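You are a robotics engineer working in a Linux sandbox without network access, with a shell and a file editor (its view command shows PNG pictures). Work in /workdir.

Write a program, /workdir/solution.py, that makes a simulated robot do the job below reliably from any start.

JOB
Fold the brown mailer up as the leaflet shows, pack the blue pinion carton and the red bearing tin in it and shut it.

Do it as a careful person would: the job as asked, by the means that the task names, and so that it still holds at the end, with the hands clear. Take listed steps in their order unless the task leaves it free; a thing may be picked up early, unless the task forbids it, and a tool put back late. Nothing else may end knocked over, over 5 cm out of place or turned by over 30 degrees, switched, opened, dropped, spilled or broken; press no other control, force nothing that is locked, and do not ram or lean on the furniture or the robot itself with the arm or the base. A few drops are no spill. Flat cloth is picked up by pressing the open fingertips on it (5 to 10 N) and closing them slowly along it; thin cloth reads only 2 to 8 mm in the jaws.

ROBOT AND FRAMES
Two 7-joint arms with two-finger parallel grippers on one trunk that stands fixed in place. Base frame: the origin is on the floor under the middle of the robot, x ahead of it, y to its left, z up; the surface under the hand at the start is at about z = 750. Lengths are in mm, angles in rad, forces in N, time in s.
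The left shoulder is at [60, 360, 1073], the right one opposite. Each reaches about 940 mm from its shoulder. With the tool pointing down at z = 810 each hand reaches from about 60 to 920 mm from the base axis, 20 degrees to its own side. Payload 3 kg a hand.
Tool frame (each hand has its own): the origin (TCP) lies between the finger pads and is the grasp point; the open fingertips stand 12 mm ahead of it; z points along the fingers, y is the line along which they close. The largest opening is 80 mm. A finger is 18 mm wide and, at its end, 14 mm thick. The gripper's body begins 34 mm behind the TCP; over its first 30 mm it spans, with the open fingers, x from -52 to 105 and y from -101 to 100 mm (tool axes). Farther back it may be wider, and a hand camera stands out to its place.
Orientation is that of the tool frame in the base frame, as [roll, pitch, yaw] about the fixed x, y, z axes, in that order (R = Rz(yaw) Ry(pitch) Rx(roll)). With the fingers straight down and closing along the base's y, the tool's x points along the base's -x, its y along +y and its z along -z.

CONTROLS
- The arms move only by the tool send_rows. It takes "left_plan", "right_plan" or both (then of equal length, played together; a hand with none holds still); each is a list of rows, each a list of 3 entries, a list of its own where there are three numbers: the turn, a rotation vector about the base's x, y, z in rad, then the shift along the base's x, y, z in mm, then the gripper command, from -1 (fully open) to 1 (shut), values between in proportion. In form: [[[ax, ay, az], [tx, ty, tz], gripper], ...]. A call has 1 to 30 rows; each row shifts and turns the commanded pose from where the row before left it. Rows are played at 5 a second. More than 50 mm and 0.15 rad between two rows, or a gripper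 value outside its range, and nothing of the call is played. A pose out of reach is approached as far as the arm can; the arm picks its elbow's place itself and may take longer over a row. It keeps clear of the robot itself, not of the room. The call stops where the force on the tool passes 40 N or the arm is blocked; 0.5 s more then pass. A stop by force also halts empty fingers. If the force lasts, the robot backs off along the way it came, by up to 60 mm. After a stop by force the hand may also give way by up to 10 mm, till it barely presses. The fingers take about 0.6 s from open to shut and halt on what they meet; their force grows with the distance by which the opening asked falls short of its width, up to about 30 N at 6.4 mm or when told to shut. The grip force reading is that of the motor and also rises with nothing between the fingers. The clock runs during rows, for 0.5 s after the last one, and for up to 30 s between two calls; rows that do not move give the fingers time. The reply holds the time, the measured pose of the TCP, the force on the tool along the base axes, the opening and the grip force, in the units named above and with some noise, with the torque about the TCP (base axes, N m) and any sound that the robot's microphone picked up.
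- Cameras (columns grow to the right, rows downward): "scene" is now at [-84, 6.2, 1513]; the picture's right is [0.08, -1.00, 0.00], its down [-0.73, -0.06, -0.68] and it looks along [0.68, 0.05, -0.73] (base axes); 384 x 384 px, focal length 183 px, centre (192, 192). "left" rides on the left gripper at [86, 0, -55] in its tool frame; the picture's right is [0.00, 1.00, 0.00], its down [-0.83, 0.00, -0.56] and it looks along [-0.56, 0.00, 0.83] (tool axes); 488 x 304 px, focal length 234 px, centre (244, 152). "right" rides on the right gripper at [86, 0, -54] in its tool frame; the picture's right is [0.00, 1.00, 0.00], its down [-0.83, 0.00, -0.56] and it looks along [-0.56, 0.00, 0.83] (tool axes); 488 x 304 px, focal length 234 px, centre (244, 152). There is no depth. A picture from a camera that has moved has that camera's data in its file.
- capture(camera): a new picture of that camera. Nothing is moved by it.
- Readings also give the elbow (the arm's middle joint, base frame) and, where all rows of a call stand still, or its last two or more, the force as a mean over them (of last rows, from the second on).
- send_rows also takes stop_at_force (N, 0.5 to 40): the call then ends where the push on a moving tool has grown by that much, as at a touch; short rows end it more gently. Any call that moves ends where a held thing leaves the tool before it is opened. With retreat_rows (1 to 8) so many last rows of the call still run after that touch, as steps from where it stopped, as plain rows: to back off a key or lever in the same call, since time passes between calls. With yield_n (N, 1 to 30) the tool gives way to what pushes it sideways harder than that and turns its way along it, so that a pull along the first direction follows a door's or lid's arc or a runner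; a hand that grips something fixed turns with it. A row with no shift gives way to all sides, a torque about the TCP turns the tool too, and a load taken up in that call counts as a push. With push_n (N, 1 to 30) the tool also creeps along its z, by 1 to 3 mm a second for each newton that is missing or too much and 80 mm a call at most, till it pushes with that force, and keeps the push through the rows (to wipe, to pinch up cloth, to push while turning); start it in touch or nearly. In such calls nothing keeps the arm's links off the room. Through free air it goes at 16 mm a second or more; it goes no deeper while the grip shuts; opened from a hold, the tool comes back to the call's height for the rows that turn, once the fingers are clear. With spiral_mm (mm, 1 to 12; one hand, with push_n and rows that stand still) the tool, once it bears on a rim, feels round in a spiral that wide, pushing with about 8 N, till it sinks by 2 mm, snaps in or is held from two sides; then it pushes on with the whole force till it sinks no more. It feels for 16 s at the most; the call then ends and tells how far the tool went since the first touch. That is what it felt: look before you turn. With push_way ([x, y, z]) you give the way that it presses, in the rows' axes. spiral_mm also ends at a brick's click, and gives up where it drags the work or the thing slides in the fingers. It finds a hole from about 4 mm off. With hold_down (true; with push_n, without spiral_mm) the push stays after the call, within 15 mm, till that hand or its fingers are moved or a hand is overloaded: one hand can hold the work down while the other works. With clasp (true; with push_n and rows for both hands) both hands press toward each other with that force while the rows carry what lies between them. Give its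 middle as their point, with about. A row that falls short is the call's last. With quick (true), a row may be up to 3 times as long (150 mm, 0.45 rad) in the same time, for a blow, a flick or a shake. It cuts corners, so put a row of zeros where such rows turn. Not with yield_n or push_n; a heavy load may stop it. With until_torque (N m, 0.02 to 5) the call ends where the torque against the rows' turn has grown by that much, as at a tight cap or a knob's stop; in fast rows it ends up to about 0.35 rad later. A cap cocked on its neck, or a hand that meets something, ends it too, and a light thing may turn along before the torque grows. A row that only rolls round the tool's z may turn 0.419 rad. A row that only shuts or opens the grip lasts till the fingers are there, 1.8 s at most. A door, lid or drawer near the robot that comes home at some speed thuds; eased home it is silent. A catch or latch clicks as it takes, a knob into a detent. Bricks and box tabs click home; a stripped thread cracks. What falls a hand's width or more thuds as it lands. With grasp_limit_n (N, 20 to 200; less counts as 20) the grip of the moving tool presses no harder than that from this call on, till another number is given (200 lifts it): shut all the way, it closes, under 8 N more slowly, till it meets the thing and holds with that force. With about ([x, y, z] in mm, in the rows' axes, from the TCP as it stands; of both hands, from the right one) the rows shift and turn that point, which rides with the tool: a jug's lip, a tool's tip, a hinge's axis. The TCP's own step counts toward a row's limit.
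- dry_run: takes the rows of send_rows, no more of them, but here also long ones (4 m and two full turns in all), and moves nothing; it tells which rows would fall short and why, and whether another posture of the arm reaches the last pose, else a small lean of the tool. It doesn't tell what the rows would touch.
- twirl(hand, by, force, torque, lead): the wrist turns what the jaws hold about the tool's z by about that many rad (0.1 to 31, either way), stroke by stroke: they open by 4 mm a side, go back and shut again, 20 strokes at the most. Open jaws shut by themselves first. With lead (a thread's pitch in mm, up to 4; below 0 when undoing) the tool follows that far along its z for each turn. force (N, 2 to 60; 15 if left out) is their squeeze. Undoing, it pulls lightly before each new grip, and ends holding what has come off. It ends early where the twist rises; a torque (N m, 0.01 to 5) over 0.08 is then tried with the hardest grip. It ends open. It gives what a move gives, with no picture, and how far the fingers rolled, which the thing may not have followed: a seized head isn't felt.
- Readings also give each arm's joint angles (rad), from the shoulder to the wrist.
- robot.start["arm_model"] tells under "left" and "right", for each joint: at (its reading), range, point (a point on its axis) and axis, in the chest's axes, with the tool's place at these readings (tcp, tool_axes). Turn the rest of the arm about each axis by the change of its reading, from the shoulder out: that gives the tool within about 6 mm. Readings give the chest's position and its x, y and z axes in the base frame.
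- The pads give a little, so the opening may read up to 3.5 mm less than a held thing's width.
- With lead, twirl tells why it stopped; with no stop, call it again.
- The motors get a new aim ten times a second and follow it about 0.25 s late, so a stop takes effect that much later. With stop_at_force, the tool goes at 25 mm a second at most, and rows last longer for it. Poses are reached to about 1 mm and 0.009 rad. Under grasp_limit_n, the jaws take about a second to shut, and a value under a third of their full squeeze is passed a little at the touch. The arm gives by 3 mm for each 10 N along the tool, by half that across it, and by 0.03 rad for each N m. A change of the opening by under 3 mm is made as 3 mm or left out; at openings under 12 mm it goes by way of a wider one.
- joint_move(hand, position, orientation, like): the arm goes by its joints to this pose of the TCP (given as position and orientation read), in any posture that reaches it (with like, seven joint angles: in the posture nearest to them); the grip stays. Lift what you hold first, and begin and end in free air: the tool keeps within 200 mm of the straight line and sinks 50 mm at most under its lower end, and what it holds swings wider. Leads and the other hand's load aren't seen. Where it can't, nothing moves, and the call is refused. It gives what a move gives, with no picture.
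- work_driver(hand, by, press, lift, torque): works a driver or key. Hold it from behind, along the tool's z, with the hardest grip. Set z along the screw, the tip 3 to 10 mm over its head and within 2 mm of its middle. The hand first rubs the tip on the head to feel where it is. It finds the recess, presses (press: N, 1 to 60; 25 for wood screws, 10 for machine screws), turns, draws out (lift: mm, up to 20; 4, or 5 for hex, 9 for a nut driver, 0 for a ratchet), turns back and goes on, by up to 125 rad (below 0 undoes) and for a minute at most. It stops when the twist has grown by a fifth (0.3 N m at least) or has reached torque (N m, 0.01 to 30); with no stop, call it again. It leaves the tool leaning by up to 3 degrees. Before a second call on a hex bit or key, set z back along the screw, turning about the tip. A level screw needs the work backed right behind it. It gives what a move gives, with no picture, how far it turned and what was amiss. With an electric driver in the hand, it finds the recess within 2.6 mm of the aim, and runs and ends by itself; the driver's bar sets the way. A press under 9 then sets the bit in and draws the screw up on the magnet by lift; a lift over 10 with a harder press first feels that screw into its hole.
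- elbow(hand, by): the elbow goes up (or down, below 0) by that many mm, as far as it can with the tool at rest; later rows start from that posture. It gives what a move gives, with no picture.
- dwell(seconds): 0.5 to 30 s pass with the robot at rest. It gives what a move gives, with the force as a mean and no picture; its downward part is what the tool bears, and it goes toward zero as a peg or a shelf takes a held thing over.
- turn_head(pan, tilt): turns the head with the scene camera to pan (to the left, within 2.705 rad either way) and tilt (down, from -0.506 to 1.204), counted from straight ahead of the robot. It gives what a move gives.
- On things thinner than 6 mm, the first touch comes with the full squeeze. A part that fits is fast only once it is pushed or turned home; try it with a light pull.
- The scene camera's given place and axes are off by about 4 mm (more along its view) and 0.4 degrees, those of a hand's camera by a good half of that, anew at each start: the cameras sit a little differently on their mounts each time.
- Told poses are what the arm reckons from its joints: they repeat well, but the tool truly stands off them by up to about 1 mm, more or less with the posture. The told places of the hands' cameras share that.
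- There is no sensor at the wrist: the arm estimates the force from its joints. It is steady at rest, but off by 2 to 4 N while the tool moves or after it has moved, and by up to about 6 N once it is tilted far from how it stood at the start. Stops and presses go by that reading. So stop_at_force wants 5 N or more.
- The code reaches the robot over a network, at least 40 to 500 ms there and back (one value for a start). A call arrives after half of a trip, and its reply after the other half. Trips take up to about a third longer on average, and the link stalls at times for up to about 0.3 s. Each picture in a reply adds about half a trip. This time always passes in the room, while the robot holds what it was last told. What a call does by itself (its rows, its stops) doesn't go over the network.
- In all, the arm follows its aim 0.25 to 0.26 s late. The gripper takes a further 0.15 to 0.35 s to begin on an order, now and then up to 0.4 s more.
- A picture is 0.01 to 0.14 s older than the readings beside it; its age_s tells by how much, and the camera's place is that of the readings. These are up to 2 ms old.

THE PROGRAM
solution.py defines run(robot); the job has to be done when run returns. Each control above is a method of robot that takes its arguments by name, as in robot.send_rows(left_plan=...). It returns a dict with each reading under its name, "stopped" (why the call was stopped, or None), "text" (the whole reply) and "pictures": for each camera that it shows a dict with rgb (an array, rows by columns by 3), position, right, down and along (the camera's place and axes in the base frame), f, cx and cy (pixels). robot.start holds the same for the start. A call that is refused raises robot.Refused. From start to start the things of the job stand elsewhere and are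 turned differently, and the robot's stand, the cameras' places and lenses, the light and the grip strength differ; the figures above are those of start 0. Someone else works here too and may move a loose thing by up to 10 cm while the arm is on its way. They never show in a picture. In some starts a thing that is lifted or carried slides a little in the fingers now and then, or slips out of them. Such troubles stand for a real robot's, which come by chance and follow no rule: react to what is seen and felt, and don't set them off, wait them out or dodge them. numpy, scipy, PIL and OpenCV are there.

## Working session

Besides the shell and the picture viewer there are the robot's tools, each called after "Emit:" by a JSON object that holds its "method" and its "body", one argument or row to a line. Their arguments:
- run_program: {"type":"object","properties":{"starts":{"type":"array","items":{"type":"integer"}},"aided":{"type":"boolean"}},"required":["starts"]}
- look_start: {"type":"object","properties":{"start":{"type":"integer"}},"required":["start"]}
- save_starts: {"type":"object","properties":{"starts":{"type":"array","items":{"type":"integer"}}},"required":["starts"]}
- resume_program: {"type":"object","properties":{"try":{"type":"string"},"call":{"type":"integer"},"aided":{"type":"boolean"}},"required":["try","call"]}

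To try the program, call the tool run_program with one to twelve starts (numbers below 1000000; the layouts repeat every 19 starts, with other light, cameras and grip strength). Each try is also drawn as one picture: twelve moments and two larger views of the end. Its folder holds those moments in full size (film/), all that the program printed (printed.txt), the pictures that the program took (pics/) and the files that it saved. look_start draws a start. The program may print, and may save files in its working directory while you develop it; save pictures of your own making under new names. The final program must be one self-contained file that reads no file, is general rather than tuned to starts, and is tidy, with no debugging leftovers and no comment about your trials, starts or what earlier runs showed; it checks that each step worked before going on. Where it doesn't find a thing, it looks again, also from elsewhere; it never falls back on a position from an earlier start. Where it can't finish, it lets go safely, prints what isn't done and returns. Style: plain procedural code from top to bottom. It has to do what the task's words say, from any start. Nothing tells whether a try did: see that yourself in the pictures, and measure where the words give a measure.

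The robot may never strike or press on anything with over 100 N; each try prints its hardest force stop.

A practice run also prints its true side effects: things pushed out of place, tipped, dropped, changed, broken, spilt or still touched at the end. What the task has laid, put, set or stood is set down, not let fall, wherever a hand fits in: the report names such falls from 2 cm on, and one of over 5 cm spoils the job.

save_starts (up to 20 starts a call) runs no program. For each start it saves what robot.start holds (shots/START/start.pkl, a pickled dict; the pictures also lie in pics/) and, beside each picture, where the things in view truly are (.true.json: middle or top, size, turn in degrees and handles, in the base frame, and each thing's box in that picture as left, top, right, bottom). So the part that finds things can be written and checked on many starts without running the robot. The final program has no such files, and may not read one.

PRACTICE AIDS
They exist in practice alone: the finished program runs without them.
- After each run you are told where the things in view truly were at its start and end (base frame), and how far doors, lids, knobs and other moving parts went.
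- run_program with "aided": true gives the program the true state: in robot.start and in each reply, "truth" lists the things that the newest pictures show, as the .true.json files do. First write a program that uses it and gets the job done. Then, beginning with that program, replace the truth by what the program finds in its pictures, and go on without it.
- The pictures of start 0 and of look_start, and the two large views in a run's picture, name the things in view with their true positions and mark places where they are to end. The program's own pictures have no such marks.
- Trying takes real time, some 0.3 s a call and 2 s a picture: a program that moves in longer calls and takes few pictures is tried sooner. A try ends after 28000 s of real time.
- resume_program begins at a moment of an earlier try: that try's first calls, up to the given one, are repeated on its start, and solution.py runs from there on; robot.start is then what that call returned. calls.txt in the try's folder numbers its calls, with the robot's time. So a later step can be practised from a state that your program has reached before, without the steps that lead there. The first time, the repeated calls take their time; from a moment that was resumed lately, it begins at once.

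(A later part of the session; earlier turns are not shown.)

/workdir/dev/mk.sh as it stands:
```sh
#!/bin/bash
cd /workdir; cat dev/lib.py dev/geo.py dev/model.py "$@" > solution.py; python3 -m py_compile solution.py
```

```bash
cd /workdir; sed -n 430,840p src/d_steps.py
```

```text
    def on_back(wall, depth):
        (u, z), (u0, z0) = contact(wall), contact(front)
        return shifted(astride(front, depth, 5), vec(u - u0, 0, z - z0))

    travel(side, on_back(back, -80), astride(89, 6))
    move(side, [on_back(back, -5)], rest=2)
    trim(side)
    move(side, [on_back(back, 2.5)], step=2, rest=1)
    move(side, [on_back(wall, 2.5) for wall in np.linspace(back, front, 4)], step=3, rest=1)
    move(side, [astride(front, 3.5)], twist=1.1, rest=1)
    for wall in between(front, 89, 4):
        move(side, [astride(wall, 3.5)], rest=1)
    move(side, [astride(89, 6)], step=1, rest=1)
    now.holding[side] = now.aim[side]
    expect({"front": 88, "back": 89}, 4)


def roll_side(side, before_seating=None):
    """Roll the inner wall over the ears between the two fingers, and press its tab into the slot."""
    hand, out = HAND[side], side * V

    def rolling(outer, inner):
        point = side_chain(side, outer, outer + min(65, 0.45 * (inner - outer)), inner, 38) + 1.5 * way(inner - 90, out)
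        v, z = abs(point[1]), point[2]
        if inner < 138:
            return put((0, 27.5 * side, 12), across(side, v + 32, z - 45), leaning(out, 55, -U), 55)
        rise, run = z - min(50, z), 85.7 - v
        gap = np.hypot(rise, run)
        return put((0, gap / 2 * side, 12), across(side, 85.7, min(50, z)),
                   leaning(out, np.degrees(np.arctan2(rise, run)), -U), gap)

    def seating(z, gap, tilt=6):
        return put((0, 0, -34), across(side, 78.2, z + 46), leaning(out, -tilt, -U), gap)

    start = rolling(52, 95)
    travel(side, shifted(start, across(side, 40, 90)), start, *[rolling(90, a) for a in range(138, 263, 31)],
           seating(100, 0))
    move(side, [shifted(start, across(side, 40, 3))], step=25)
    move(side, [rolling(*q) for q in ((52, 95), (60, 105), (70, 115), (80, 126), (90, 138))], step=8, rest=1)
    move(side, [rolling(90, a) for a in (150, 162, 174, 186, 198)], step=5, twist=5.7, rest=1)
    move(side, [rolling(90, a) for a in (210, 222, 236, 250)], step=3, rest=1)
    if before_seating:
        before_seating()
    move(side, [rolling(90, 262)], step=3, rest=1)
    move(side, [seating(21, 15)], step=2, twist=1.7, rest=3)
    grip(side, 12)
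    grip(side, 9)
    clicks = 0
    for z in (13, 10, 8, 6, 4):
        clicks += clicks > 0 or "click" in move(side, [seating(z, 9)], step=1.5, rest=1, retries=0)
        if clicks:
            move(side, [seating(z - 2, 9)], step=1.5, rest=1, retries=0)
            break
    move(side, [seating(20, 9)], step=2, rest=1)
    grip(side, 36)
    move(side, [seating(100, 36, 0)])
    expect({hand + " outer wall": 90, hand + " wall top": 90, hand + " inner wall": 90}, 1)
    if not clicks:
        raise Stuck(f"the {hand} inner wall's tab did not click into its slot")


def fold_left_side():
    raise_side(1)
    let_front(-1)
    travel(-1, over_side(-1))
    look(-1, 1)
    hold_ears(-1)
    roll_side(1)
    release(-1)
    expect({"front": 88.5, "back": 88.5}, 1.5)
    travel(-1, over_side(-1))
    look(-1)


def fold_right_side():
    raise_side(-1)
    roll_side(-1, lambda: let_front(1))
    expect({"front": 89, "back": 89}, 0.5)
    for side in HAND:
        travel(side, over_side(side))
    look(1, -1)


# ---------------------------------------------------------------- packing

def item_spot(side):
    """Where an item is in the mailer's frame, and whether that is inside the box."""
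    spot = to_mailer(frame(now.items[side])[1])[0] * (1, 1, 0)
    return spot, abs(spot[0]) < 40 and abs(spot[1]) < 65


def seek_item(side):
    """Find an item in the box or on the table, from more and more places."""
    last = {"x": 600, "y": 210 * side, **(now.items[side] or {}), "z": ITEMS[side][3]}
    park(-side)
    for x, y in ((470, 290 * side), (None, None), (last["x"], last["y"]), (650, 250 * side), (420, 150 * side)):
        if x is None:
            if find_packed(side):
                return
            continue
        travel(side, (*to_mailer(vec(x, y, TABLE + 270), leaning(side * V, 0, side * V)), 80))
        found = find_item(side, pictures(HAND[side], HAND[-side], "scene"), last, 250)
        if found:
            now.items[side] = found
            return
    raise Stuck(f"the {ITEMS[side][0]} is not to be seen")


def find_packed(side):
    """Look straight down into the box: is the item in it?"""
    travel(side, over_side(side, 0, -16, 190))
    middle = {"x": now.mailer["x"], "y": now.mailer["y"], "z": ITEMS[side][3] + 3}
    found = find_item(side, pictures(HAND[side]), middle, 56)
    if found:
        now.items[side] = found
    return bool(found) and item_spot(side)[1]


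def picking(side):
    """The pose that takes an item by its upper half; the carton across its width."""
    _, shape, _, _, width = ITEMS[side]
    if shape is CARTON:
        R = turn(Z, (now.items[side]["yaw"] - now.mailer["yaw"] + 90) % 180 - 90) @ leaning(-side * V, 5, -U)
    else:
        R = leaning(side * V, 0, side * V)
    return item_spot(side)[0] + 20.5 * Z, R, width + 16


def make_room(side):
    """Slide the box away from an item until the hand that takes it is clear of walls and wings."""
    def room(shift):
        poses = [to_base(p + shift * side * V + rise * Z, R) for p, R, _ in [picking(side)] for rise in range(0, 150, 25)]
        return room_for_hand(poses, 70)

    shift = next((shift for shift in range(0, 200, 10) if room(shift) > 8), 200)
    if shift:
        slide(side, vec(now.mailer["x"], now.mailer["y"] - side * (shift + 10)))


def pick_up(side):
    """Come down on an item, looking again on the way, and take it. False if it isn't in the fingers."""
    width = ITEMS[side][4]
    travel(side, shifted(picking(side), 130 * Z), picking(side), (vec(0, 200 * side, 100), UPRIGHT, 0), dropping(side))
    for height, leeway in ((28, 12), (0, 5)):
        before, spot = now.items[side], item_spot(side)[0]
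        now.items[side] = find_item(side, pictures(HAND[side]), before, 24) or before
        if now.items[side] is before or np.linalg.norm(item_spot(side)[0] - spot) > leeway:
            return False
        move(side, [shifted(picking(side), height * Z)], step=10 + height / 2, rest=2, retries=0)
    grip(side, 0)
    return abs(opening(side) - width + 1) < 4


def dropping(side):
    """As low in this side's half of the box as the hand can go."""
    return vec(4, 28 * side, 40.5), leaning(-side * V, 5, -U), 0


def slipped(side):
    """How far towards the lid the item sits off the middle of the fingers that hold it over the box."""
    _, shape, colour, height, _ = ITEMS[side]
    pic, = pictures(HAND[side])
    p, R = measured(side)
    fits = []
    for shift in range(-16, 17, 8):
        x, y, z = p + R @ vec(shift, 0, 20.5 - height)
        guess = {"x": x, "y": y, "z": z - TABLE, "yaw": now.mailer["yaw"]}
        fits.append(refine(shape, colour, guess, [pic], {"x": 5, "y": 2, "z": 4}))
    best = max(fits, key=lambda fit: stands_out(shape, colour, fit, pic))
    return -(frame(best)[1] - p) @ R[:, 0] if stands_out(shape, colour, best, pic) > 0.5 else 0


def set_down(side):
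    """Carry the held item into the box and let go of it there. False if it is lost on the way."""
    width = ITEMS[side][4]
    start, drop = aimed(side), dropping(side)
    for poses in ([shifted(start, 30 * Z)], [shifted(start, 85 * Z)],
                  [(vec(0, start[0][1], 105), UPRIGHT, 0), shifted(drop, 62 * Z)]):
        move(side, poses, step=20, rest=1, retries=0)
        if opening(side) < width - 8:
            return False
    drop = shifted(drop, -slipped(side) * U)
    move(side, [shifted(drop, 62 * Z), drop], step=15, rest=2, retries=0)
    move(side, [opened(shifted(aimed(side), -1.5 * side * V), width + 4)], rest=3)
    move(side, [shifted(aimed(side), across(side, -2.5, 30)), (vec(3, 28 * side, 130), UPRIGHT, width + 4)], step=20)
    return True


def pack(side):
    """Pick an item off the table and set it down in this side's half of the box."""
    for _ in range(6):
        seek_item(side)
        look(1, -1)
        if item_spot(side)[1]:
            return
        make_room(side)
        if pick_up(side) and set_down(side) and find_packed(side):
            return
        grip(side, 80)
        lift(side, max(0, 150 - aimed(side)[0][2]))
    raise Stuck(f"the {ITEMS[side][0]} could not be put into the box")


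# ---------------------------------------------------------------- closing
# From here on, lid is the lid's direction (90 upright, 180 shut) and tuck its fold against the lid.

LID_HINGE = vec(52.3, 0, 62.5)


def lid_angles():
    return now.mailer["back"] + now.mailer["lid"], now.mailer["tuck"]


def on_tuck(side, lid, tuck, gap=0, press=0):
    """The tuck between the fingers from its side."""
    point = LID_HINGE + 55 * side * V + (99.6 - press) * way(lid) + 34 * way(lid + tuck)
    return point, axes(-cos(60) * way(lid + tuck) - sin(60) * side * V, way(lid + tuck)), gap


def take_tuck(side, lid, tuck):
    travel(side, backed(on_tuck(side, lid, tuck, 50), 80), on_tuck(side, lid, tuck), on_tuck(side, lid, 100),
           on_tuck(side, 90, 42), backed(on_tuck(side, 90, 42), 90))
    move(side, [on_tuck(side, lid, tuck, 50)], step=20)
    grip(side, 35, 20, 10, 0)


def swing_tuck(side, *keys):
    for a, b in zip(keys, keys[1:]):
        move(side, [on_tuck(side, *q) for q in between(a, b, 6)], step=10, rest=1)


def hold_lid(side):
    """Press down along the upright lid, which holds both it and the box."""
    move(side, [on_tuck(side, 90, 42, press=5)], step=1.5, rest=2)
    now.holding[side] = now.aim[side]


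def let_tuck(side, lid, tuck):
    now.holding.pop(side, None)
    move(side, [on_tuck(side, lid, tuck)], step=2)
    grip(side, 50)
    move(side, [backed(aimed(side), 90)])


def fold_wing(side):
    """Push a wing of the upright lid round, well past square."""
    out, name = side * V, HAND[side] + " wing"
    R = axes(-cos(22) * out - sin(22) * Z, Z)

    def push(angle, off=0):
        radius, thickness = (44, 14) if angle <= 90 else (30, 0)
        inward = radius * sin(angle) - (1.5 + off) * cos(angle)
        gap = 55 if angle < 115 else 2 * (inward - 5.8)
        point = LID_HINGE + 62 * Z + (72 + radius * cos(angle) + (1.5 + off) * sin(angle)) * out
        return put((8.8, 0, 12), point + (gap / 2 + thickness - inward) * U, R, gap)

    travel(side, shifted(push(0, 12), across(side, 70, 40)), push(90), push(157), shifted(push(90), across(side, 70, 60)))
    look(side)
    move(side, [shifted(push(0, 12), 40 * out), push(0, 12)], step=25, rest=1)
    move(side, [push(a) for a in range(0, 91, 15)], step=10)
    move(side, [push(105), push(120)], step=6, rest=2)
    for angle in (135, 147, 157):
        move(side, [push(angle)], step=3, rest=2)
    wait(2)
    move(side, [push(a) for a in (147, 135, 120, 105)] + [push(90, 15)], step=6)
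    move(side, [shifted(push(90, 15), across(side, 70, 60))], step=15, rest=1)
    expect({name: 91})
    look(side, unsure={name: (0, 120)})
    if now.mailer[name] < 75:
        raise Stuck(f"the {name} does not stay folded")


def fold_lid_flaps():
    """Crease the tuck, stand the lid up by it and fold both wings; the hands take turns at the tuck."""
    park(-1)
    travel(1, over_side(1))
    look(1)
    hold_front(-1)
    look(1)
    lid, tuck = lid_angles()
    take_tuck(1, lid, tuck)
    swing_tuck(1, (lid, tuck), (lid, 100), (60, 55), (90, 42))
    hold_lid(1)
    let_front(-1)
    expect({"front": 89, "back": 89.5}, 0.5)
    expect({"lid": 0.5, "tuck": 42}, 3)
    fold_wing(-1)
    take_tuck(-1, 90, 42)
    hold_lid(-1)
    let_tuck(1, 90, 42)
    fold_wing(1)
    now.holding.pop(-1)
    swing_tuck(-1, (90, 42), (108, 42), (90, 45))
    let_tuck(-1, 90, 45)
    expect({"lid": 0, "tuck": 45})
    for side in HAND:
        travel(side, over_side(side, 20, 190, 260))
    look(1, -1)


def shut_lid():
    """Bring the lid down by its tuck with one finger, steer the tuck in, and press it home with the other."""
    R, jaw = leaning(-U, 15, -V), way(15)

    def at_tuck(lid, tuck, gap=80, off=0):
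        radius, thickness = (42, 14) if lid + tuck <= 195 else (28, 0)
        point = LID_HINGE - 15 * V + 99.6 * way(lid) + radius * way(lid + tuck) + (1.5 + off) * way(lid + tuck - 90)
        return put((0, 0, 12), point + (gap / 2 + thickness) * jaw, R, gap)

    def at_lid(lid, gap=80):
        point = LID_HINGE - 15 * V + 52.7 * way(lid) + 1.5 * way(lid - 90)
        return put((0, 0, 12), point - gap / 2 * jaw, R, gap)

    corner = put((-2, 0, 12), vec(0, 84.7, 62.5), leaning(V, 40, V), 0)
    travel(1, shifted(corner, vec(0, 40, 60)), corner)
    move(1, [shifted(corner, vec(0, 15, 20)), shifted(corner, 4 * Z)], rest=3)
    move(1, [shifted(corner, -5 * Z)], step=2, rest=1)
    now.holding[1] = now.aim[1]
    start = lid_angles()
    if start[0] < 150:
        travel(-1, shifted(at_tuck(*start, off=10), 50 * Z), at_tuck(138, 112), at_lid(184))
        move(-1, [at_tuck(*start, off=10)], step=20)
        keys = [start, (max(112, start[0]), 82), (max(138, start[0]), 112), (152, 112), (159, 109)]
        for a, b, count, step in zip(keys, keys[1:], (5, 6, 3, 2), (8, 8, 5, 5)):
            move(-1, [at_tuck(*q) for q in between(a, b, count)], step=step, rest=1)
        move(-1, [at_tuck(159, 109, gap) for gap in np.linspace(80, 48.4, 12)], rest=3)
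        move(-1, [at_lid(159, gap) for gap in np.linspace(48.4, 80, 12)], rest=3)
    else:
        travel(-1, shifted(at_lid(159), 60 * Z), at_lid(184))
    move(-1, [at_lid(lid) for lid in (166, 173, 178, 181, 184)], step=2, rest=2)
    lift(-1, 80)
    release(1)
    expect({"lid": 91, "tuck": 88}, 4)
    for side in HAND:
        travel(side, over_side(side))
    look(1, -1, unsure={"lid": (0, 92), "tuck": (40, 100)})
    if lid_angles()[0] < 174:
        raise Stuck("the lid does not stay shut")


# ---------------------------------------------------------------- the job

def let_go():
    """Open both hands where they are and take them up."""
    now.holding.clear()
    for side in HAND:
        move(side, [opened(aimed(side), min(80, opening(side) + 30))], rest=4, retries=1)
    for side in HAND:
        move(side, [backed(aimed(side), 40)], step=10, retries=0)
        move(side, [shifted(aimed(side), max(0, 220 - aimed(side)[0][2]) * Z)], retries=0)


def wake(robot):
    now.robot = robot
    now.reading = dict(robot.start)
    now.mount = {camera: np.zeros(7) for camera in ("scene", *HAND.values())}
    now.aim = {side: (*measured(side), min(80, opening(side))) for side in HAND}
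    now.trim = {side: np.zeros(3) for side in HAND}


def take_stock(unsure):
    """After a mishap: let go, draw both hands back and see how things stand."""
    let_go()
    for side in HAND:
        park(side)
    look(1, -1, unsure=unsure)


def side_folds(hand):
    return {hand + " outer wall": (0, 90), hand + " wall top": (0, 90), hand + " inner wall": (0, 130),
            "front": (60, 90), "back": (50, 90)}


def ear_folds(hand):
    return {"front": (60, 90), hand + " front ear": (0, 110), hand + " back ear": (0, 110)}


LID_FOLDS = {"lid": (-60, 92), "tuck": (0, 100), "left wing": (0, 100), "right wing": (0, 100)}

# Each step with the folds that it may leave anywhere within a range if it goes wrong.
STEPS = [("finding the mailer", survey, {}),
         ("raising the front wall", fold_front, {"front": (0, 110)}),
         ("bringing the blank within reach", lambda: slide(-1, work_place()), {"front": (50, 110)}),
         ("raising the back wall", fold_back, {"back": (0, 100), "lid": (-60, 20), "tuck": (0, 80)}),
         ("turning the right ears in", fold_right_ears, ear_folds("right")),
         ("turning the left ears in", lambda: fold_ears(1), ear_folds("left")),
         ("rolling the left side wall", fold_left_side, side_folds("left")),
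         ("rolling the right side wall", fold_right_side, side_folds("right")),
         ("packing the pinion carton", lambda: pack(1), {}),
         ("packing the bearing tin", lambda: pack(-1), {}),
         ("folding the lid's flaps", fold_lid_flaps, LID_FOLDS),
         ("shutting the lid", shut_lid, LID_FOLDS)]


def run(robot):
    wake(robot)
    for index, (_, step, unsure) in enumerate(STEPS):
        for attempt in range(3):
            try:
                if attempt:
                    take_stock(unsure)
                step()
                break
            except (Stuck, robot.Refused) as reason:
                print(f"Trouble: {reason}.")
        else:
            print("Not done: " + ", ".join(name for name, _, _ in STEPS[index:]) + ".")
            let_go()
            return
    print("The mailer is folded, packed and shut.")
```

```bash
cd /workdir; cat src/hook.py; cat src/cfg.sh src/mk.sh dev/sum.sh src/mockall.sh; ls runs | tail -20; ls runs/045_start3
```

```text
# ======== practice hooks ========
import pickle, time, traceback
np.set_printoptions(precision=1, suppress=True, linewidth=250)
CFG = dict(globals().get('CFG', {}))
D = SimpleNamespace(n=CFG.get('call', 0), truth={}, shots=[], looks=[], step='', fresh={})
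TN = {'front wall':'front','back wall':'back','lid':'lid','tuck flap':'tuck'}
for _h in ('left','right'):
    TN.update({f'{_h} {k}':f'{_h} {k}' for k in ('front ear','back ear','outer wall','wall top','inner wall')}); TN[_h+' lid wing']=_h+' wing'
AB = lambda n: {'front':'F','back':'B','lid':'L','tuck':'t'}.get(n) or n[0]+{'front ear':'fe','back ear':'be','outer wall':'O','wall top':'T','inner wall':'I','wing':'w'}.get(n.split(' ',1)[-1], n[1:])
def log(*a):
    with open('log.txt','a') as f: print(*a, file=f)
def true_angles(T): return {v:T['brown mailer '+k]['now'] for k,v in TN.items() if 'brown mailer '+k in T}
def true_state(T, base):
    an = true_angles(T); s = {**base, **an}; names = list(MAILER)
    P = placed(MAILER, {**s,'x':0,'y':0,'yaw':0}); m=[]; w=[]
    piv = {'front':(-51.5,0),'back':(51.5,0),'lid':(112.5,0)}
    for h,sg in (('left',1),('right',-1)): piv.update({h+' front ear':(-82.8,80*sg),h+' back ear':(82.8,80*sg),h+' outer wall':(0,83.2*sg),h+' wall top':(0,144.2*sg),h+' inner wall':(0,151.1*sg)})
    if an.get('back',base['back'])<3: piv.update({'tuck':(212.1,0),'left wing':(160.6,72),'right wing':(160.6,-72)})
    def known(n): return n=='floor' or ((n in an or base[n]==0) and known(MAILER[n].parent))
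    for k,v in TN.items():
        t=T.get('brown mailer '+k)
        if t and v in piv and known(MAILER[v].parent):
            R,o=P[names.index(MAILER[v].parent)]; m.append(complex(*(R@vec(*piv[v],1.5)+o)[:2])); w.append(complex(*t['pivot'][:2]))
    if 'brown mailer' in T: m.append(0j); w.append(complex(*T['brown mailer']['centre'][:2]))
    if len(m)>=3:
        m=np.array(m);w=np.array(w); a=np.angle(np.sum((w-w.mean())*np.conj(m-m.mean()))); o=w.mean()-m.mean()*np.exp(1j*a)
        s.update(x=o.real,y=o.imag,yaw=np.degrees(a))
    return s, an, len(m)
_call = call
def call(name, **k):
    D.n += 1
    try: r = _call(name, **k)
    except now.robot.Refused as e: log(D.n, 'REFUSED', name, e); raise
    T = {t['name']:t for t in r.get('truth',[])}; D.truth = T
    if name=='capture': D.fresh.update(T); D.shots.append((k['camera'], r['pictures'][k['camera']], {a:b for a,b in now.reading.items() if a.startswith(('left_','right_'))})); return r
    fr = traceback.extract_stack()[:-1]; who = [f.name for f in fr if f.name not in ('play','send','spare_elbow','take_up','swing','<genexpr>','move','grip','lift','travel','wait','<lambda>','park')][-1]
    s = '%d %s%s t=%.0f' % (D.n, who, {'joint_move':'.J','dwell':'.W','elbow':'.E'}.get(name,''), r['clock'])
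    for side,h in HAND.items():
        if (h+'_plan' in k or k.get('hand')==h) and now.mailer:
            s += ' %s p%s F%s g%.0f' % (h[0], to_mailer(measured(side)[0])[0].round(), force(side).round(), opening(side))
    if r['left_elbow'][1]>410: s += ' ELBOW%.0f' % r['left_elbow'][1]
    if name=='joint_move' or r['stopped']: s += ' q' + ','.join('%.1f'%q for q in r[(k.get('hand') or list(k)[0][:-5])+'_joint angles']) if name!='dwell' else ''
    if r['stopped']: s += ' STOP ' + str(r['stopped'])[:110]
    ex = [l[l.find('(row'):][:70] if 'out of reach' in l else l[:90] for l in r['text'].split('\n') if not l.startswith(('left_','right_','clock','chest','head','left joints','right joints','truth','stops so far','stopped in'))]
    s += ' |' + ''.join(' %s=%.0f' % (AB(n),a) for n,a in true_angles(T).items() if abs(a)>1.5)
    t = T.get('brown mailer')
    if t and now.mailer: s += ' | %s y%.0f t%s' % (to_mailer(vec(*t['centre']))[0].round(), t['yaw']+90-now.mailer['yaw'], t['tilt'])
    log(s, *ex); return r
_look = look
def look(*sides, unsure={}):
    D.fresh = {}; D.shots = []; before = dict(now.mailer); spread = dict(now.spread); t0 = time.process_time(); err = None
    try: moved = _look(*sides, unsure=unsure)
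    except Stuck as e: err = e
    est = dict(now.mailer); s = '%d LOOK %s %s %.1fs' % (D.n, traceback.extract_stack()[-2].name, ''.join(c[0][0] for c in D.shots), time.process_time()-t0)
    true, an, k = true_state(D.fresh, before if CFG.get('truth') or err else est)
    if D.fresh:
        s += ' d(%.1f %.1f %.1f)n%d' % (est['x']-true['x'], est['y']-true['y'], est['yaw']-true['yaw'], k)
        s += ''.join(' %s=%.0f%+.0f' % (AB(n), a, est[n]-a) for n,a in an.items() if abs(a)>2 or abs(est[n])>2)
    else: s += ' (%.1f %.1f %.1f)' % (est['x'],est['y'],est['yaw']) + ''.join(' %s=%.0f' % (AB(n),est[n]) for n in TN.values() if abs(est[n])>2)
    log(s, 'LOST' if err else 'moved %.1f' % moved)
    D.looks.append(dict(n=D.n, shots=D.shots, before=before, spread=spread, unsure=unsure, est=est, true=dict(true), known=list(an), mount=dict(now.mount), grey=dict(now.grey), who=traceback.extract_stack()[-2].name, sides=sides))
    bad = err or (k>=3 and max(abs(est[c]-true[c]) for c in 'xy')>3.5) or abs(est['yaw']-true['yaw'])>2 or any(abs(est[n]-a)>9 for n,a in an.items())
    if CFG.get('guard') and bad: log('   OVERRIDE')
    if D.fresh and (CFG.get('truth') or CFG.get('guard') and bad):
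        now.mailer = true; now.spread = {n:min(v,3) for n,v in now.spread.items()}
        return np.linalg.norm(frame(true)[1]-frame(before)[1])+abs(true['yaw']-before['yaw'])
    if err: raise err
    return moved
_glance = glance
def glance(side, panel):
    D.fresh = {}; D.shots = []; before = dict(now.mailer); a = _glance(side, panel); true, an, k = true_state(D.fresh, now.mailer)
    log(D.n, 'GLANCE', panel, '%.0f' % a, an.get(panel))
    D.looks.append(dict(n=D.n, shots=D.shots, before=before, panel=panel, est=dict(now.mailer), true=dict(true), known=list(an), mount=dict(now.mount), grey=dict(now.grey), who='glance'))
    if CFG.get('guard') and panel in an and abs(a-an[panel])>9: log('   OVERRIDE'); a = now.mailer[panel] = an[panel]
    return a
_find_item = find_item
_slipped = slipped
def slipped(side):
    D.fresh = {}; D.shots = []; d = _slipped(side); t = D.fresh.get(ITEMS[side][0])
    log(D.n, 'SLIPPED %.1f' % d, t and ((vec(*t['centre'])-measured(side)[0]) @ measured(side)[1], t['tilt']))
    D.looks.append(dict(n=D.n, who='held', side=side, shots=D.shots, true=t, before=dict(now.mailer), mount=dict(now.mount), grey=dict(now.grey)))
    return d
def find_item(side, pics, around, distance):
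    s = _find_item(side, pics, around, distance); t = D.fresh.get(ITEMS[side][0])
    log(D.n, 'ITEM', ITEMS[side][0], s and vec(s['x'],s['y'],s['z'],s['yaw']), t and (t['centre'],t['yaw'],t['tilt']))
    D.looks.append(dict(n=D.n, who='item', side=side, shots=D.shots[-len(pics):], around=around, distance=distance, est=s, true=t, before=dict(now.mailer), mount=dict(now.mount), grey=dict(now.grey)))
    if (CFG.get('truth') or CFG.get('guard') and not s and distance!=56) and t: log('   OVERRIDE'); return {'x':t['centre'][0],'y':t['centre'][1],'yaw':t['yaw'],'z':ITEMS[side][3]}
    return s
def _wrap(i, name, f, unsure):
    def g():
        if i < CFG.get('first', 0) or i > CFG.get('last', 99): return
        if i: pickle.dump({k:v for k,v in vars(now).items() if k not in ('robot','reading')}, open('state%d_%d.pkl' % (i, D.n), 'wb'))
        log('== %d %s call %d t=%.0f' % (i, name, D.n, now.reading['clock']))
        try: f()
        except Stuck as e: log('STUCK', e); raise
        finally:
            if i==0:
                true = true_state(D.fresh, now.mailer)[0]
                log('SURVEY', vec(*[now.mailer[k] for k in ('x','y','yaw')]), 'd', vec(*[now.mailer[k]-true[k] for k in ('x','y','yaw')]), *[str(now.mount[h].round(2).tolist()) for h in HAND.values()])
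                D.looks.append(dict(n=D.n, who='survey', shots=D.shots, true=true, est=dict(now.mailer)))
            pickle.dump(D.looks, open('looks.pkl','wb'))
    return name, g, unsure
STEPS = [_wrap(i, *s) for i, s in enumerate(STEPS)]
_wake = wake
def wake(robot):
    _wake(robot)
    if 'state' in CFG: vars(now).update(pickle.loads(CFG['state']))
#!/bin/bash
# cfg.sh 'python dict' [run start step]: build with hooks; with run/start/step, from that step's saved state
cd /workdir; python3 - "$@" <<'PY'
import sys,glob,re
c=eval(sys.argv[1])
if len(sys.argv)>2:
    f=glob.glob('runs/%03d_start%s/state%s_*.pkl'%(int(sys.argv[2]),sys.argv[3],sys.argv[4]))[0]
    c.update(first=int(sys.argv[4]),call=int(re.search(r'_(\d+)\.pkl',f)[1]),state=open(f,'rb').read()); print('resume',f.split('/')[1],'call',c['call'])
open('/tmp/cfg.py','w').write('\nCFG = %r\n'%c)
PY
src/mk.sh /tmp/cfg.py src/hook.py
#!/bin/bash
# mk.sh [extra files]: the program, with optional practice hooks after it
cd /workdir; cat src/a_head.py src/b_move.py src/c_see.py src/d_steps.py "$@" > solution.py; python3 -m py_compile solution.py
#!/bin/bash
# sum.sh RUN 'pattern' starts...
cd /workdir; r=$(printf %03d $1); p="$2"; shift 2
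for d in ${@:-$(ls -d runs/${r}_start* | sed 's/.*start//')}; do echo "--- $d"; grep -E "$p" runs/${r}_start$d/log.txt | cut -c1-${W:-200}; done
cd /workdir; export OMP_NUM_THREADS=1 OPENBLAS_NUM_THREADS=1; (python3 src/mock.py ${1:-0 1 2 3 4 5 6 7 8 9} > /tmp/m1.txt 2>&1 &  python3 src/mock.py ${2:-10 11 12 13 14 15 16 17 18} > /tmp/m2.txt 2>&1; wait); cat /tmp/m1.txt /tmp/m2.txt | sed -E 's/calls [0-9]+ time [0-9]+ //' | cut -c1-420
038_start5
039_start5
040_start0
040_start1
040_start5
041_start0
041_start1
041_start4
041_start5
042_start4
043_start0
044_start4
045_start0
045_start12
045_start13
045_start15
045_start3
045_start6
045_start7
045_start8
calls.txt
film
film.png
log.txt
looks.pkl
pics
printed.txt
solution.py
state1_21.pkl
state2_63.pkl
state3_79.pkl
state4_135.pkl
state5_160.pkl
state6_183.pkl
```

```bash
cd /workdir; W=230 dev/sum.sh 45 'STUCK|REFUSED|STOP|ELBOW|leant|near the' 3 8; cat runs/045_start3/printed.txt
```

```text
--- 3
42 pry t=80 l p[-107.   32.   51.] F[1. 0. 1.] g12 q1.6,0.3,-0.9,2.9,-0.7,-0.1,1.3 STOP stopped in row 3 (right hand): the force on the tool passed its limit at 40 N (the readings are from after the | F=20 | [2. 1. 1.] y-1 t0
196 crease_inner t=413 l p[-25. 139.  52.] F[2. 1. 0.] g12 q-0.2,0.5,0.8,2.6,0.1,0.1,-1.3 STOP stopped in row 9 (left hand): the force on the tool passed its limit at 40 N (the readings are from after the  | F=86 B=61 lfe=86 lbe=9
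199 crease_inner t=418 l p[-23. 122.  40.] F[1. 4. 7.] g12 q0.1,0.4,0.5,2.5,0.1,0.1,-1.2 STOP stopped in row 5 (left hand): the force on the tool passed its limit at 42 N (the readings are from after the  | F=87 B=61 lfe=86 lbe=90
201 crease_inner t=422 l p[-23. 123.  39.] F[2. 0. 3.] g12 q0.1,0.4,0.5,2.5,0.1,0.1,-1.2 STOP stopped in row 4 (left hand): the force on the tool passed its limit at 55 N (the readings are from after the  | F=87 B=61 lfe=86 lbe=90
203 crease_inner t=425 l p[-23. 122.  38.] F[ 1.  1. -0.] g12 q0.2,0.4,0.4,2.5,0.1,0.1,-1.1 STOP stopped in row 3 (left hand): the force on the tool passed its limit at 51 N (the readings are from after the  | F=86 B=61 lfe=87 lbe
209 crease_inner t=436 l p[-34. 180.  85.] F[-1. -6.  0.] g12 q-0.3,0.2,0.8,2.7,0.1,0.2,-1.2 STOP stopped in row 4 (right hand): the force on the tool passed its limit at 44 N (the readings are from after the | F=87 B=61 lfe=86 lb
211 crease_inner t=440 l p[-34. 180.  94.] F[ 1. -7. -2.] g12 q-0.3,0.2,0.8,2.7,0.0,0.2,-1.1 STOP stopped in row 4 (left hand): the force on the tool passed its limit at 44 N (the readings are from after the  | F=86 B=61 lfe=86 lb
213 crease_inner t=444 l p[-35. 180.  98.] F[ 1. -7. -2.] g12 q-0.3,0.2,0.8,2.7,0.0,0.3,-1.1 STOP stopped in row 4 (left hand): the force on the tool passed its limit at 46 N (the readings are from after the  | F=86 B=61 lfe=86 lb
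215 crease_inner t=448 l p[-35. 180.  99.] F[-1. -7. -3.] g12 q-0.3,0.2,0.8,2.7,0.0,0.3,-1.1 STOP stopped in row 3 (left hand): the force on the tool passed its limit at 48 N (the readings are from after the  | F=86 B=61 lfe=86 lb
STUCK the left hand cannot get to where it has to work
--- 8
230 roll_side t=483 l p[ 1. 79. 35.] F[-1. -2.  3.] g15 q0.9,0.5,-0.2,2.2,0.1,0.5,0.6 STOP stopped in row 7 (left hand): the held thing left the tool; the commanded pose is now the measured one | F=90 B=89 lfe=90 lbe=90 lO=90 lT=4
263 pry t=542 r p[ -28. -217.   12.] F[ 1.  1. -0.] g12 q-0.6,0.6,0.7,2.5,-1.1,0.4,-0.5 STOP stopped in row 1 (right hand): the force on the tool passed its limit at 40 N (the readings are from after the | F=89 B=90 L=-47 lbe=89 l
266 pry t=545 r p[ -29. -217.   12.] F[-0. -2.  0.] g12 q-0.6,0.6,0.7,2.5,-1.1,0.4,-0.5 STOP stopped in row 1 (right hand): the force on the tool passed its limit at 40 N (the readings are from after the | F=89 B=90 L=-47 lbe=89 l
268 pry t=548 r p[ -29. -218.   12.] F[-0. -3.  3.] g11 q-0.6,0.6,0.7,2.5,-1.1,0.4,-0.5 STOP stopped in row 2 (right hand): the force on the tool passed its limit at 40 N (the readings are from after the | F=89 B=90 L=-47 lbe=89 l
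270 pry t=550 r p[ -28. -218.   12.] F[ 2. -0.  1.] g12 q-0.6,0.6,0.7,2.5,-1.1,0.4,-0.5 STOP stopped in row 2 (right hand): the force on the tool passed its limit at 40 N (the readings are from after the | F=89 B=90 L=-47 lbe=89 l
279 pry t=563 r p[ -28. -218.   13.] F[2. 1. 1.] g12 q-0.6,0.6,0.7,2.5,-1.1,0.4,-0.5 STOP stopped in row 5 (right hand): the force on the tool passed its limit at 40 N (the readings are from after the | F=88 B=90 L=-47 lbe=89 lO=9
281 pry t=566 r p[ -29. -218.   12.] F[-3. -1.  2.] g11 q-0.6,0.6,0.7,2.5,-1.1,0.4,-0.5 STOP stopped in row 2 (right hand): the force on the tool passed its limit at 40 N (the readings are from after the | F=88 B=90 L=-47 lbe=89 l
282 pry t=568 l p[-53.  55.  52.] F[ 0. -1.  2.] g3 q-0.4,0.7,1.1,2.4,1.4,-0.1,-2.5 STOP stopped in row 2 (right hand): the force on the tool passed its limit at 40 N (the readings are from after the | F=88 B=90 L=-47 lbe=89 lO=90
320 roll_side t=656 r p[  3. -76.  44.] F[1. 2. 4.] g17 q0.6,0.4,-0.0,2.3,-0.1,0.4,0.6 STOP stopped in row 7 (right hand): the force on the tool passed its limit at 41 N (the readings are from after the | F=88 B=89 lfe=89 lO=90 lT
321 roll_side t=660 r p[  3. -76.  45.] F[1. 0. 2.] g13 q0.6,0.4,-0.0,2.3,-0.1,0.4,0.6 STOP stopped in row 14 (right hand): the force on the tool passed its limit at 40 N (the readings are from after th | F=88 B=89 lfe=89 lO=90 lT
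Trouble: the left hand cannot get to where it has to work.
Trouble: the mailer cannot be made out in the pictures.
Trouble: the mailer cannot be made out in the pictures.
Not done: rolling the left side wall, rolling the right side wall, packing the pinion carton, packing the bearing tin, folding the lid's flaps, shutting the lid.
```

```bash
cd /workdir; awk '/== 6/{f=1} f' runs/045_start3/log.txt | cut -c1-220 | head -90
```

```text
== 6 rolling the left side wall call 183 t=388
184 crease_inner.J t=392 l p[-28. 215. 110.] F[ 1. -1.  0.] g80 q0.4,0.1,0.1,2.6,-0.0,0.4,-1.1 | F=87 B=60 lfe=86 lbe=90 rfe=87 rbe=90 | [-0. -1.  2.] y-0 t0
185 LOOK crease_inner l 0.2s d(0.4 0.5 -0.2)n13 F=87+1 B=60+0 lfe=86-0 lbe=90-2 rfe=87+1 rbe=90+3 moved 0.6
186 pry t=394 l p[-28. 225.  16.] F[ 1. -0.  1.] g12 | F=87 B=60 lfe=86 lbe=90 rfe=87 rbe=90 | [-0. -0.  1.] y-0 t0
187 pry t=397 l p[-28. 225.  12.] F[-1.  2.  8.] g13 | F=87 B=60 lfe=86 lbe=90 rfe=87 rbe=90 | [-0. -0.  2.] y-0 t0
188 pry t=398 l p[-28. 225.  13.] F[1. 1. 1.] g12 | F=87 B=60 lfe=86 lbe=90 rfe=87 rbe=90 | [-0. -0.  2.] y-0 t0
189 pry t=400 l p[-27. 219.  13.] F[-1.  6.  2.] g12 | F=87 B=60 lfe=86 lbe=90 rfe=87 rbe=90 | [-0. -2.  1.] y-0 t0
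190 pry t=401 l p[-27. 219.  12.] F[-2.  7.  7.] g12 | F=87 B=60 lfe=86 lbe=90 rfe=87 rbe=90 | [-0. -2.  1.] y-0 t0
191 pry t=404 l p[-28. 185.  62.] F[2. 3. 1.] g12 | F=87 B=60 lfe=86 lbe=90 lT=12 lI=52 rfe=87 rbe=90 | [-0. -2.  1.] y-0 t0
192 pry t=407 l p[-27. 225.  43.] F[-1. -2.  1.] g12 | F=87 B=61 lfe=86 lbe=90 lI=24 rfe=87 rbe=90 | [-0. -1.  1.] y-0 t0
193 GLANCE left inner wall 25 23.7
194 pry t=409 l p[-28. 224.  18.] F[-0.  1.  2.] g12 | F=87 B=61 lfe=86 lbe=90 lI=24 rfe=86 rbe=90 | [-0. -0.  1.] y-0 t0
195 crease_inner t=410 l p[-27. 213.  22.] F[-1.  2.  0.] g12 | F=87 B=61 lfe=86 lbe=90 lT=2 lI=25 rfe=86 rbe=90 | [-0. -1.  2.] y-0 t0
196 crease_inner t=413 l p[-25. 139.  52.] F[2. 1. 0.] g12 q-0.2,0.5,0.8,2.6,0.1,0.1,-1.3 STOP stopped in row 9 (left hand): the force on the tool passed its limit at 40 N (the readings are from after the  | F=86 B=61 lf
197 crease_inner t=415 r p[-53. -54.  51.] F[-3. -2.  0.] g3 | F=87 B=61 lfe=86 lbe=90 lO=47 lT=4 lI=32 rfe=86 rbe=90 | [ 1. -2.  1.] y-0 t0
198 crease_inner t=416 l p[-29. 132.  46.] F[-1.  5.  2.] g12 | F=87 B=61 lfe=86 lbe=90 lO=52 lT=3 lI=30 rfe=86 rbe=90 | [ 1. -1.  1.] y-0 t0
199 crease_inner t=418 l p[-23. 122.  40.] F[1. 4. 7.] g12 q0.1,0.4,0.5,2.5,0.1,0.1,-1.2 STOP stopped in row 5 (left hand): the force on the tool passed its limit at 42 N (the readings are from after the  | F=87 B=61 lfe
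200 crease_inner t=420 r p[-54. -55.  51.] F[-3. -8.  1.] g3 | F=86 B=61 lfe=86 lbe=90 lO=59 lT=4 lI=30 rfe=86 rbe=90 | [ 1. -2.  1.] y-0 t0
201 crease_inner t=422 l p[-23. 123.  39.] F[2. 0. 3.] g12 q0.1,0.4,0.5,2.5,0.1,0.1,-1.2 STOP stopped in row 4 (left hand): the force on the tool passed its limit at 55 N (the readings are from after the  | F=87 B=61 lfe
202 crease_inner t=423 r p[-53. -52.  51.] F[-2. -8.  2.] g3 | F=86 B=61 lfe=86 lbe=90 lO=59 lT=4 lI=29 rfe=86 rbe=90 | [ 2. -0.  2.] y-0 t0
203 crease_inner t=425 l p[-23. 122.  38.] F[ 1.  1. -0.] g12 q0.2,0.4,0.4,2.5,0.1,0.1,-1.1 STOP stopped in row 3 (left hand): the force on the tool passed its limit at 51 N (the readings are from after the  | F=86 B=61 
204 crease_inner t=426 r p[-53. -53.  52.] F[-1.  3. 11.] g3 | F=85 B=61 lfe=86 lbe=90 lO=64 lI=24 rfe=86 rbe=90 rO=4 | [3. 2. 7.] y-0 t4
205 crease_inner t=428 l p[-26. 113.  27.] F[ 1.  5. 12.] g12 | F=86 B=61 lfe=88 lbe=90 lO=78 lI=21 rfe=86 rbe=90 | [ 1. -2.  1.] y-0 t0
206 crease_inner.W t=432 | F=86 B=61 lfe=88 lbe=90 lO=78 lI=22 rfe=86 rbe=90 | [ 1. -2.  1.] y-0 t0
207 crease_inner t=433 l p[-28. 119.  32.] F[-1. -1. -5.] g12 | F=87 B=61 lfe=87 lbe=90 lO=64 lI=19 rfe=86 rbe=90 rO=4 | [-1.  2.  8.] y1 t4
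208 crease_inner t=435 l p[-31. 174.  62.] F[ -2. -21.  -8.] g12 | F=86 B=61 lfe=86 lbe=90 lO=-7 lT=4 lI=48 rfe=86 rbe=90 rO=30 | [-2. 23. 42.] y1 t29
209 crease_inner t=436 l p[-34. 180.  85.] F[-1. -6.  0.] g12 q-0.3,0.2,0.8,2.7,0.1,0.2,-1.2 STOP stopped in row 4 (right hand): the force on the tool passed its limit at 44 N (the readings are from after the | F=87 B=61
210 crease_inner t=439 r p[-56. -47.  52.] F[-2. 23. 12.] g3 | F=87 B=61 lfe=86 lbe=90 lO=-12 lT=6 lI=50 rfe=86 rbe=89 rO=36 | [-4. 28. 51.] y3 t36
211 crease_inner t=440 l p[-34. 180.  94.] F[ 1. -7. -2.] g12 q-0.3,0.2,0.8,2.7,0.0,0.2,-1.1 STOP stopped in row 4 (left hand): the force on the tool passed its limit at 44 N (the readings are from after the  | F=86 B=61
212 crease_inner t=443 r p[-56. -47.  53.] F[-2. 24. 12.] g3 | F=86 B=61 lfe=86 lbe=90 lO=-9 lT=5 lI=49 rfe=86 rbe=89 rO=36 | [-5. 28. 53.] y3 t37
213 crease_inner t=444 l p[-35. 180.  98.] F[ 1. -7. -2.] g12 q-0.3,0.2,0.8,2.7,0.0,0.3,-1.1 STOP stopped in row 4 (left hand): the force on the tool passed its limit at 46 N (the readings are from after the  | F=86 B=61
214 crease_inner t=447 r p[-56. -47.  53.] F[-2. 24. 11.] g3 | F=86 B=61 lfe=86 lbe=90 lO=-8 lT=5 lI=49 rfe=86 rbe=89 rO=37 | [-5. 29. 55.] y3 t38
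215 crease_inner t=448 l p[-35. 180.  99.] F[-1. -7. -3.] g12 q-0.3,0.2,0.8,2.7,0.0,0.3,-1.1 STOP stopped in row 3 (left hand): the force on the tool passed its limit at 48 N (the readings are from after the  | F=86 B=61
216 crease_inner t=450 r p[-56. -47.  53.] F[-4. 24. 12.] g3 | F=86 B=61 lfe=86 lbe=90 lO=-8 lT=5 lI=49 rfe=86 rbe=89 rO=37 | [-5. 29. 55.] y3 t38
STUCK the left hand cannot get to where it has to work
217 let_go t=453 l p[-39. 172.  98.] F[ -0. -10.  -5.] g42 | F=86 B=61 lfe=86 lbe=90 lO=-6 lT=6 lI=50 rfe=86 rbe=89 rO=38 | [-5. 25. 53.] y4 t38 (row 1: the arm can't take that pose from this posture; short by 0.0 m
218 let_go t=456 r p[-56. -50.  52.] F[-4.  1. -1.] g33 | F=71 B=61 lfe=86 lbe=90 lO=19 lT=6 lI=41 rfe=79 rbe=89 rO=24 rT=2 | [-7. 40. 48.] y3 t29
219 let_go t=458 l p[-36. 184. 138.] F[-1.  0. -2.] g42 | F=68 B=61 lfe=86 lbe=90 lO=14 lT=5 lI=38 rfe=46 rbe=89 rO=24 rT=4 rI=3 | [-9. 62. 74.] y1 t38
220 let_go t=460 l p[-36. 184. 222.] F[ 0.  1. -1.] g42 | F=67 B=61 lfe=86 lbe=90 lO=13 lI=27 rfe=68 rbe=89 rO=24 rT=3 rI=3 | [-12.  98. 131.] y-0 t55
221 let_go t=462 r p[-58. -78.  82.] F[-3.  1. -2.] g33 | F=67 B=61 lfe=86 lbe=90 lO=13 lI=27 rfe=68 rbe=89 rO=24 rT=3 rI=3 | [-12.  98. 130.] y-0 t55
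222 let_go t=463 r p[-56. -78. 219.] F[-3.  1. -2.] g33 | F=67 B=61 lfe=86 lbe=90 lO=13 lI=27 rfe=68 rbe=89 rO=24 rT=3 | [-12.  97. 130.] y-0 t55
223 take_stock.J t=465 l p[  1. 341. 270.] F[ 0. -2. -0.] g42 q-0.1,-0.3,0.2,2.6,0.1,0.9,-1.5 | F=67 B=61 L=-46 lfe=86 lbe=90 lO=10 lI=24 rfe=68 rbe=89 rO=23 | [ 20. 275. 165.] y-6 t68
224 take_stock t=467 l p[  1. 340. 269.] F[ 0. -1.  0.] g80 | F=67 B=61 L=-46 lfe=86 lbe=90 lO=10 lI=24 rfe=68 rbe=89 rO=25 | [ 20. 276. 164.] y-7 t68
225 take_stock.J t=469 r p[  -1. -240.  270.] F[-1.  1.  0.] g33 q-2.2,0.5,2.4,2.6,-0.4,1.0,-1.1 | F=67 B=61 L=-46 lfe=86 lbe=90 lO=10 lI=24 rfe=68 rbe=89 rO=24 | [ 20. 276. 164.] y-7 t68
226 take_stock t=471 r p[  -1. -240.  270.] F[-1.  1.  0.] g80 | F=67 B=61 L=-46 lfe=86 lbe=90 lO=10 lI=24 rfe=68 rbe=89 rO=24 | [ 20. 276. 164.] y-7 t68
231 LOOK take_stock lrslr 7.9s d(-19.1 -254.1 5.3)n13 F=67+20 B=61-0 L=-46-1 lfe=86-0 lbe=90-2 lO=10-10 lI=24+1 rfe=68+19 rbe=89+3 rO=24-24 rT=3-3 LOST
232 let_go t=484 l p[  1. 340. 269.] F[ 1. -0.  1.] g80 | F=67 B=61 L=-46 lfe=86 lbe=90 lO=10 rfe=68 rbe=89 rO=24 rT=3 | [ 20. 276. 164.] y-7 t68
233 let_go t=486 r p[  -1. -240.  270.] F[-1.  1.  0.] g80 | F=67 B=61 L=-46 lfe=86 lbe=90 lO=10 rfe=68 rbe=89 rO=24 rT=3 | [ 20. 276. 164.] y-7 t68
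234 let_go t=488 l p[  1. 340. 310.] F[ 0. -0. -0.] g80 | F=67 B=61 L=-46 lfe=86 lbe=90 lO=2 rfe=68 rbe=89 rO=20 rT=2 | [ 19. 305. 197.] y-22 t83
235 let_go t=489 l p[  1. 340. 310.] F[ 0. -0.  0.] g80 | F=67 B=61 L=-46 lfe=86 lbe=90 lO=2 rfe=68 rbe=89 rO=20 rT=2 | [ 19. 305. 197.] y-22 t83
236 let_go t=491 r p[  -1. -240.  310.] F[-1. -0. -2.] g80 | F=67 B=61 L=-46 lfe=86 lbe=90 lO=2 rfe=68 rbe=89 rO=20 rT=2 | [ 19. 305. 197.] y-23 t83
237 let_go t=492 r p[  -1. -240.  310.] F[-1. -1. -2.] g80 | F=67 B=61 L=-46 lfe=86 lbe=90 lO=2 rfe=68 rbe=89 rO=20 rT=2 | [ 19. 305. 197.] y-23 t83
238 take_stock.J t=494 l p[  1. 340. 270.] F[ 1. -0.  2.] g80 q-0.1,-0.3,0.2,2.6,0.1,0.9,-1.5 | F=67 B=61 L=-46 lfe=86 lbe=90 lO=8 rfe=68 rbe=89 rO=23 rT=2 | [ 19. 272. 165.] y-7 t67
239 take_stock.J t=496 r p[  -1. -240.  270.] F[-1.  1. -0.] g80 q-1.9,0.7,2.1,2.5,-0.6,1.1,-0.9 | F=67 B=61 L=-46 lfe=86 lbe=90 lO=9 rfe=68 rbe=89 rO=24 rT=2 | [ 19. 272. 165.] y-7 t67
244 LOOK take_stock lrslr 7.6s d(-18.9 -265.1 6.6)n11 F=67+20 B=61-1 L=-46-1 lfe=86+0 lbe=90-2 lO=9-9 rfe=68+19 rbe=89+3 rO=24-24 LOST
245 let_go t=508 l p[  1. 340. 270.] F[ 1. -0.  1.] g80 | F=67 B=61 L=-46 lfe=86 lbe=90 lO=9 rfe=68 rbe=89 rO=24 rT=2 | [ 19. 273. 165.] y-7 t67
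246 let_go t=510 r p[  -1. -240.  270.] F[-1.  1. -0.] g80 | F=67 B=61 L=-46 lfe=86 lbe=90 lO=9 rfe=68 rbe=89 rO=24 rT=2 | [ 19. 273. 165.] y-7 t67
247 let_go t=512 l p[  1. 340. 309.] F[-0.  1.  1.] g80 | F=67 B=61 L=-46 lfe=86 lbe=90 lO=2 rfe=68 rbe=89 rO=21 rT=2 | [ 17. 305. 196.] y-26 t83
248 let_go t=513 l p[  1. 340. 310.] F[-0.  0.  0.] g80 | F=67 B=61 L=-46 lfe=86 lbe=90 rfe=68 rbe=89 rO=21 rT=2 | [ 17. 305. 197.] y-27 t83
249 let_go t=515 r p[  -1. -240.  310.] F[-2.  1. -1.] g80 | F=67 B=61 L=-46 lfe=86 lbe=90 rfe=68 rbe=89 rO=21 rT=2 | [ 17. 306. 197.] y-27 t84
250 let_go t=516 r p[  -1. -240.  310.] F[-2.  0. -1.] g80 | F=67 B=61 L=-46 lfe=86 lbe=90 rfe=68 rbe=89 rO=21 rT=2 | [ 17. 306. 197.] y-27 t84
```

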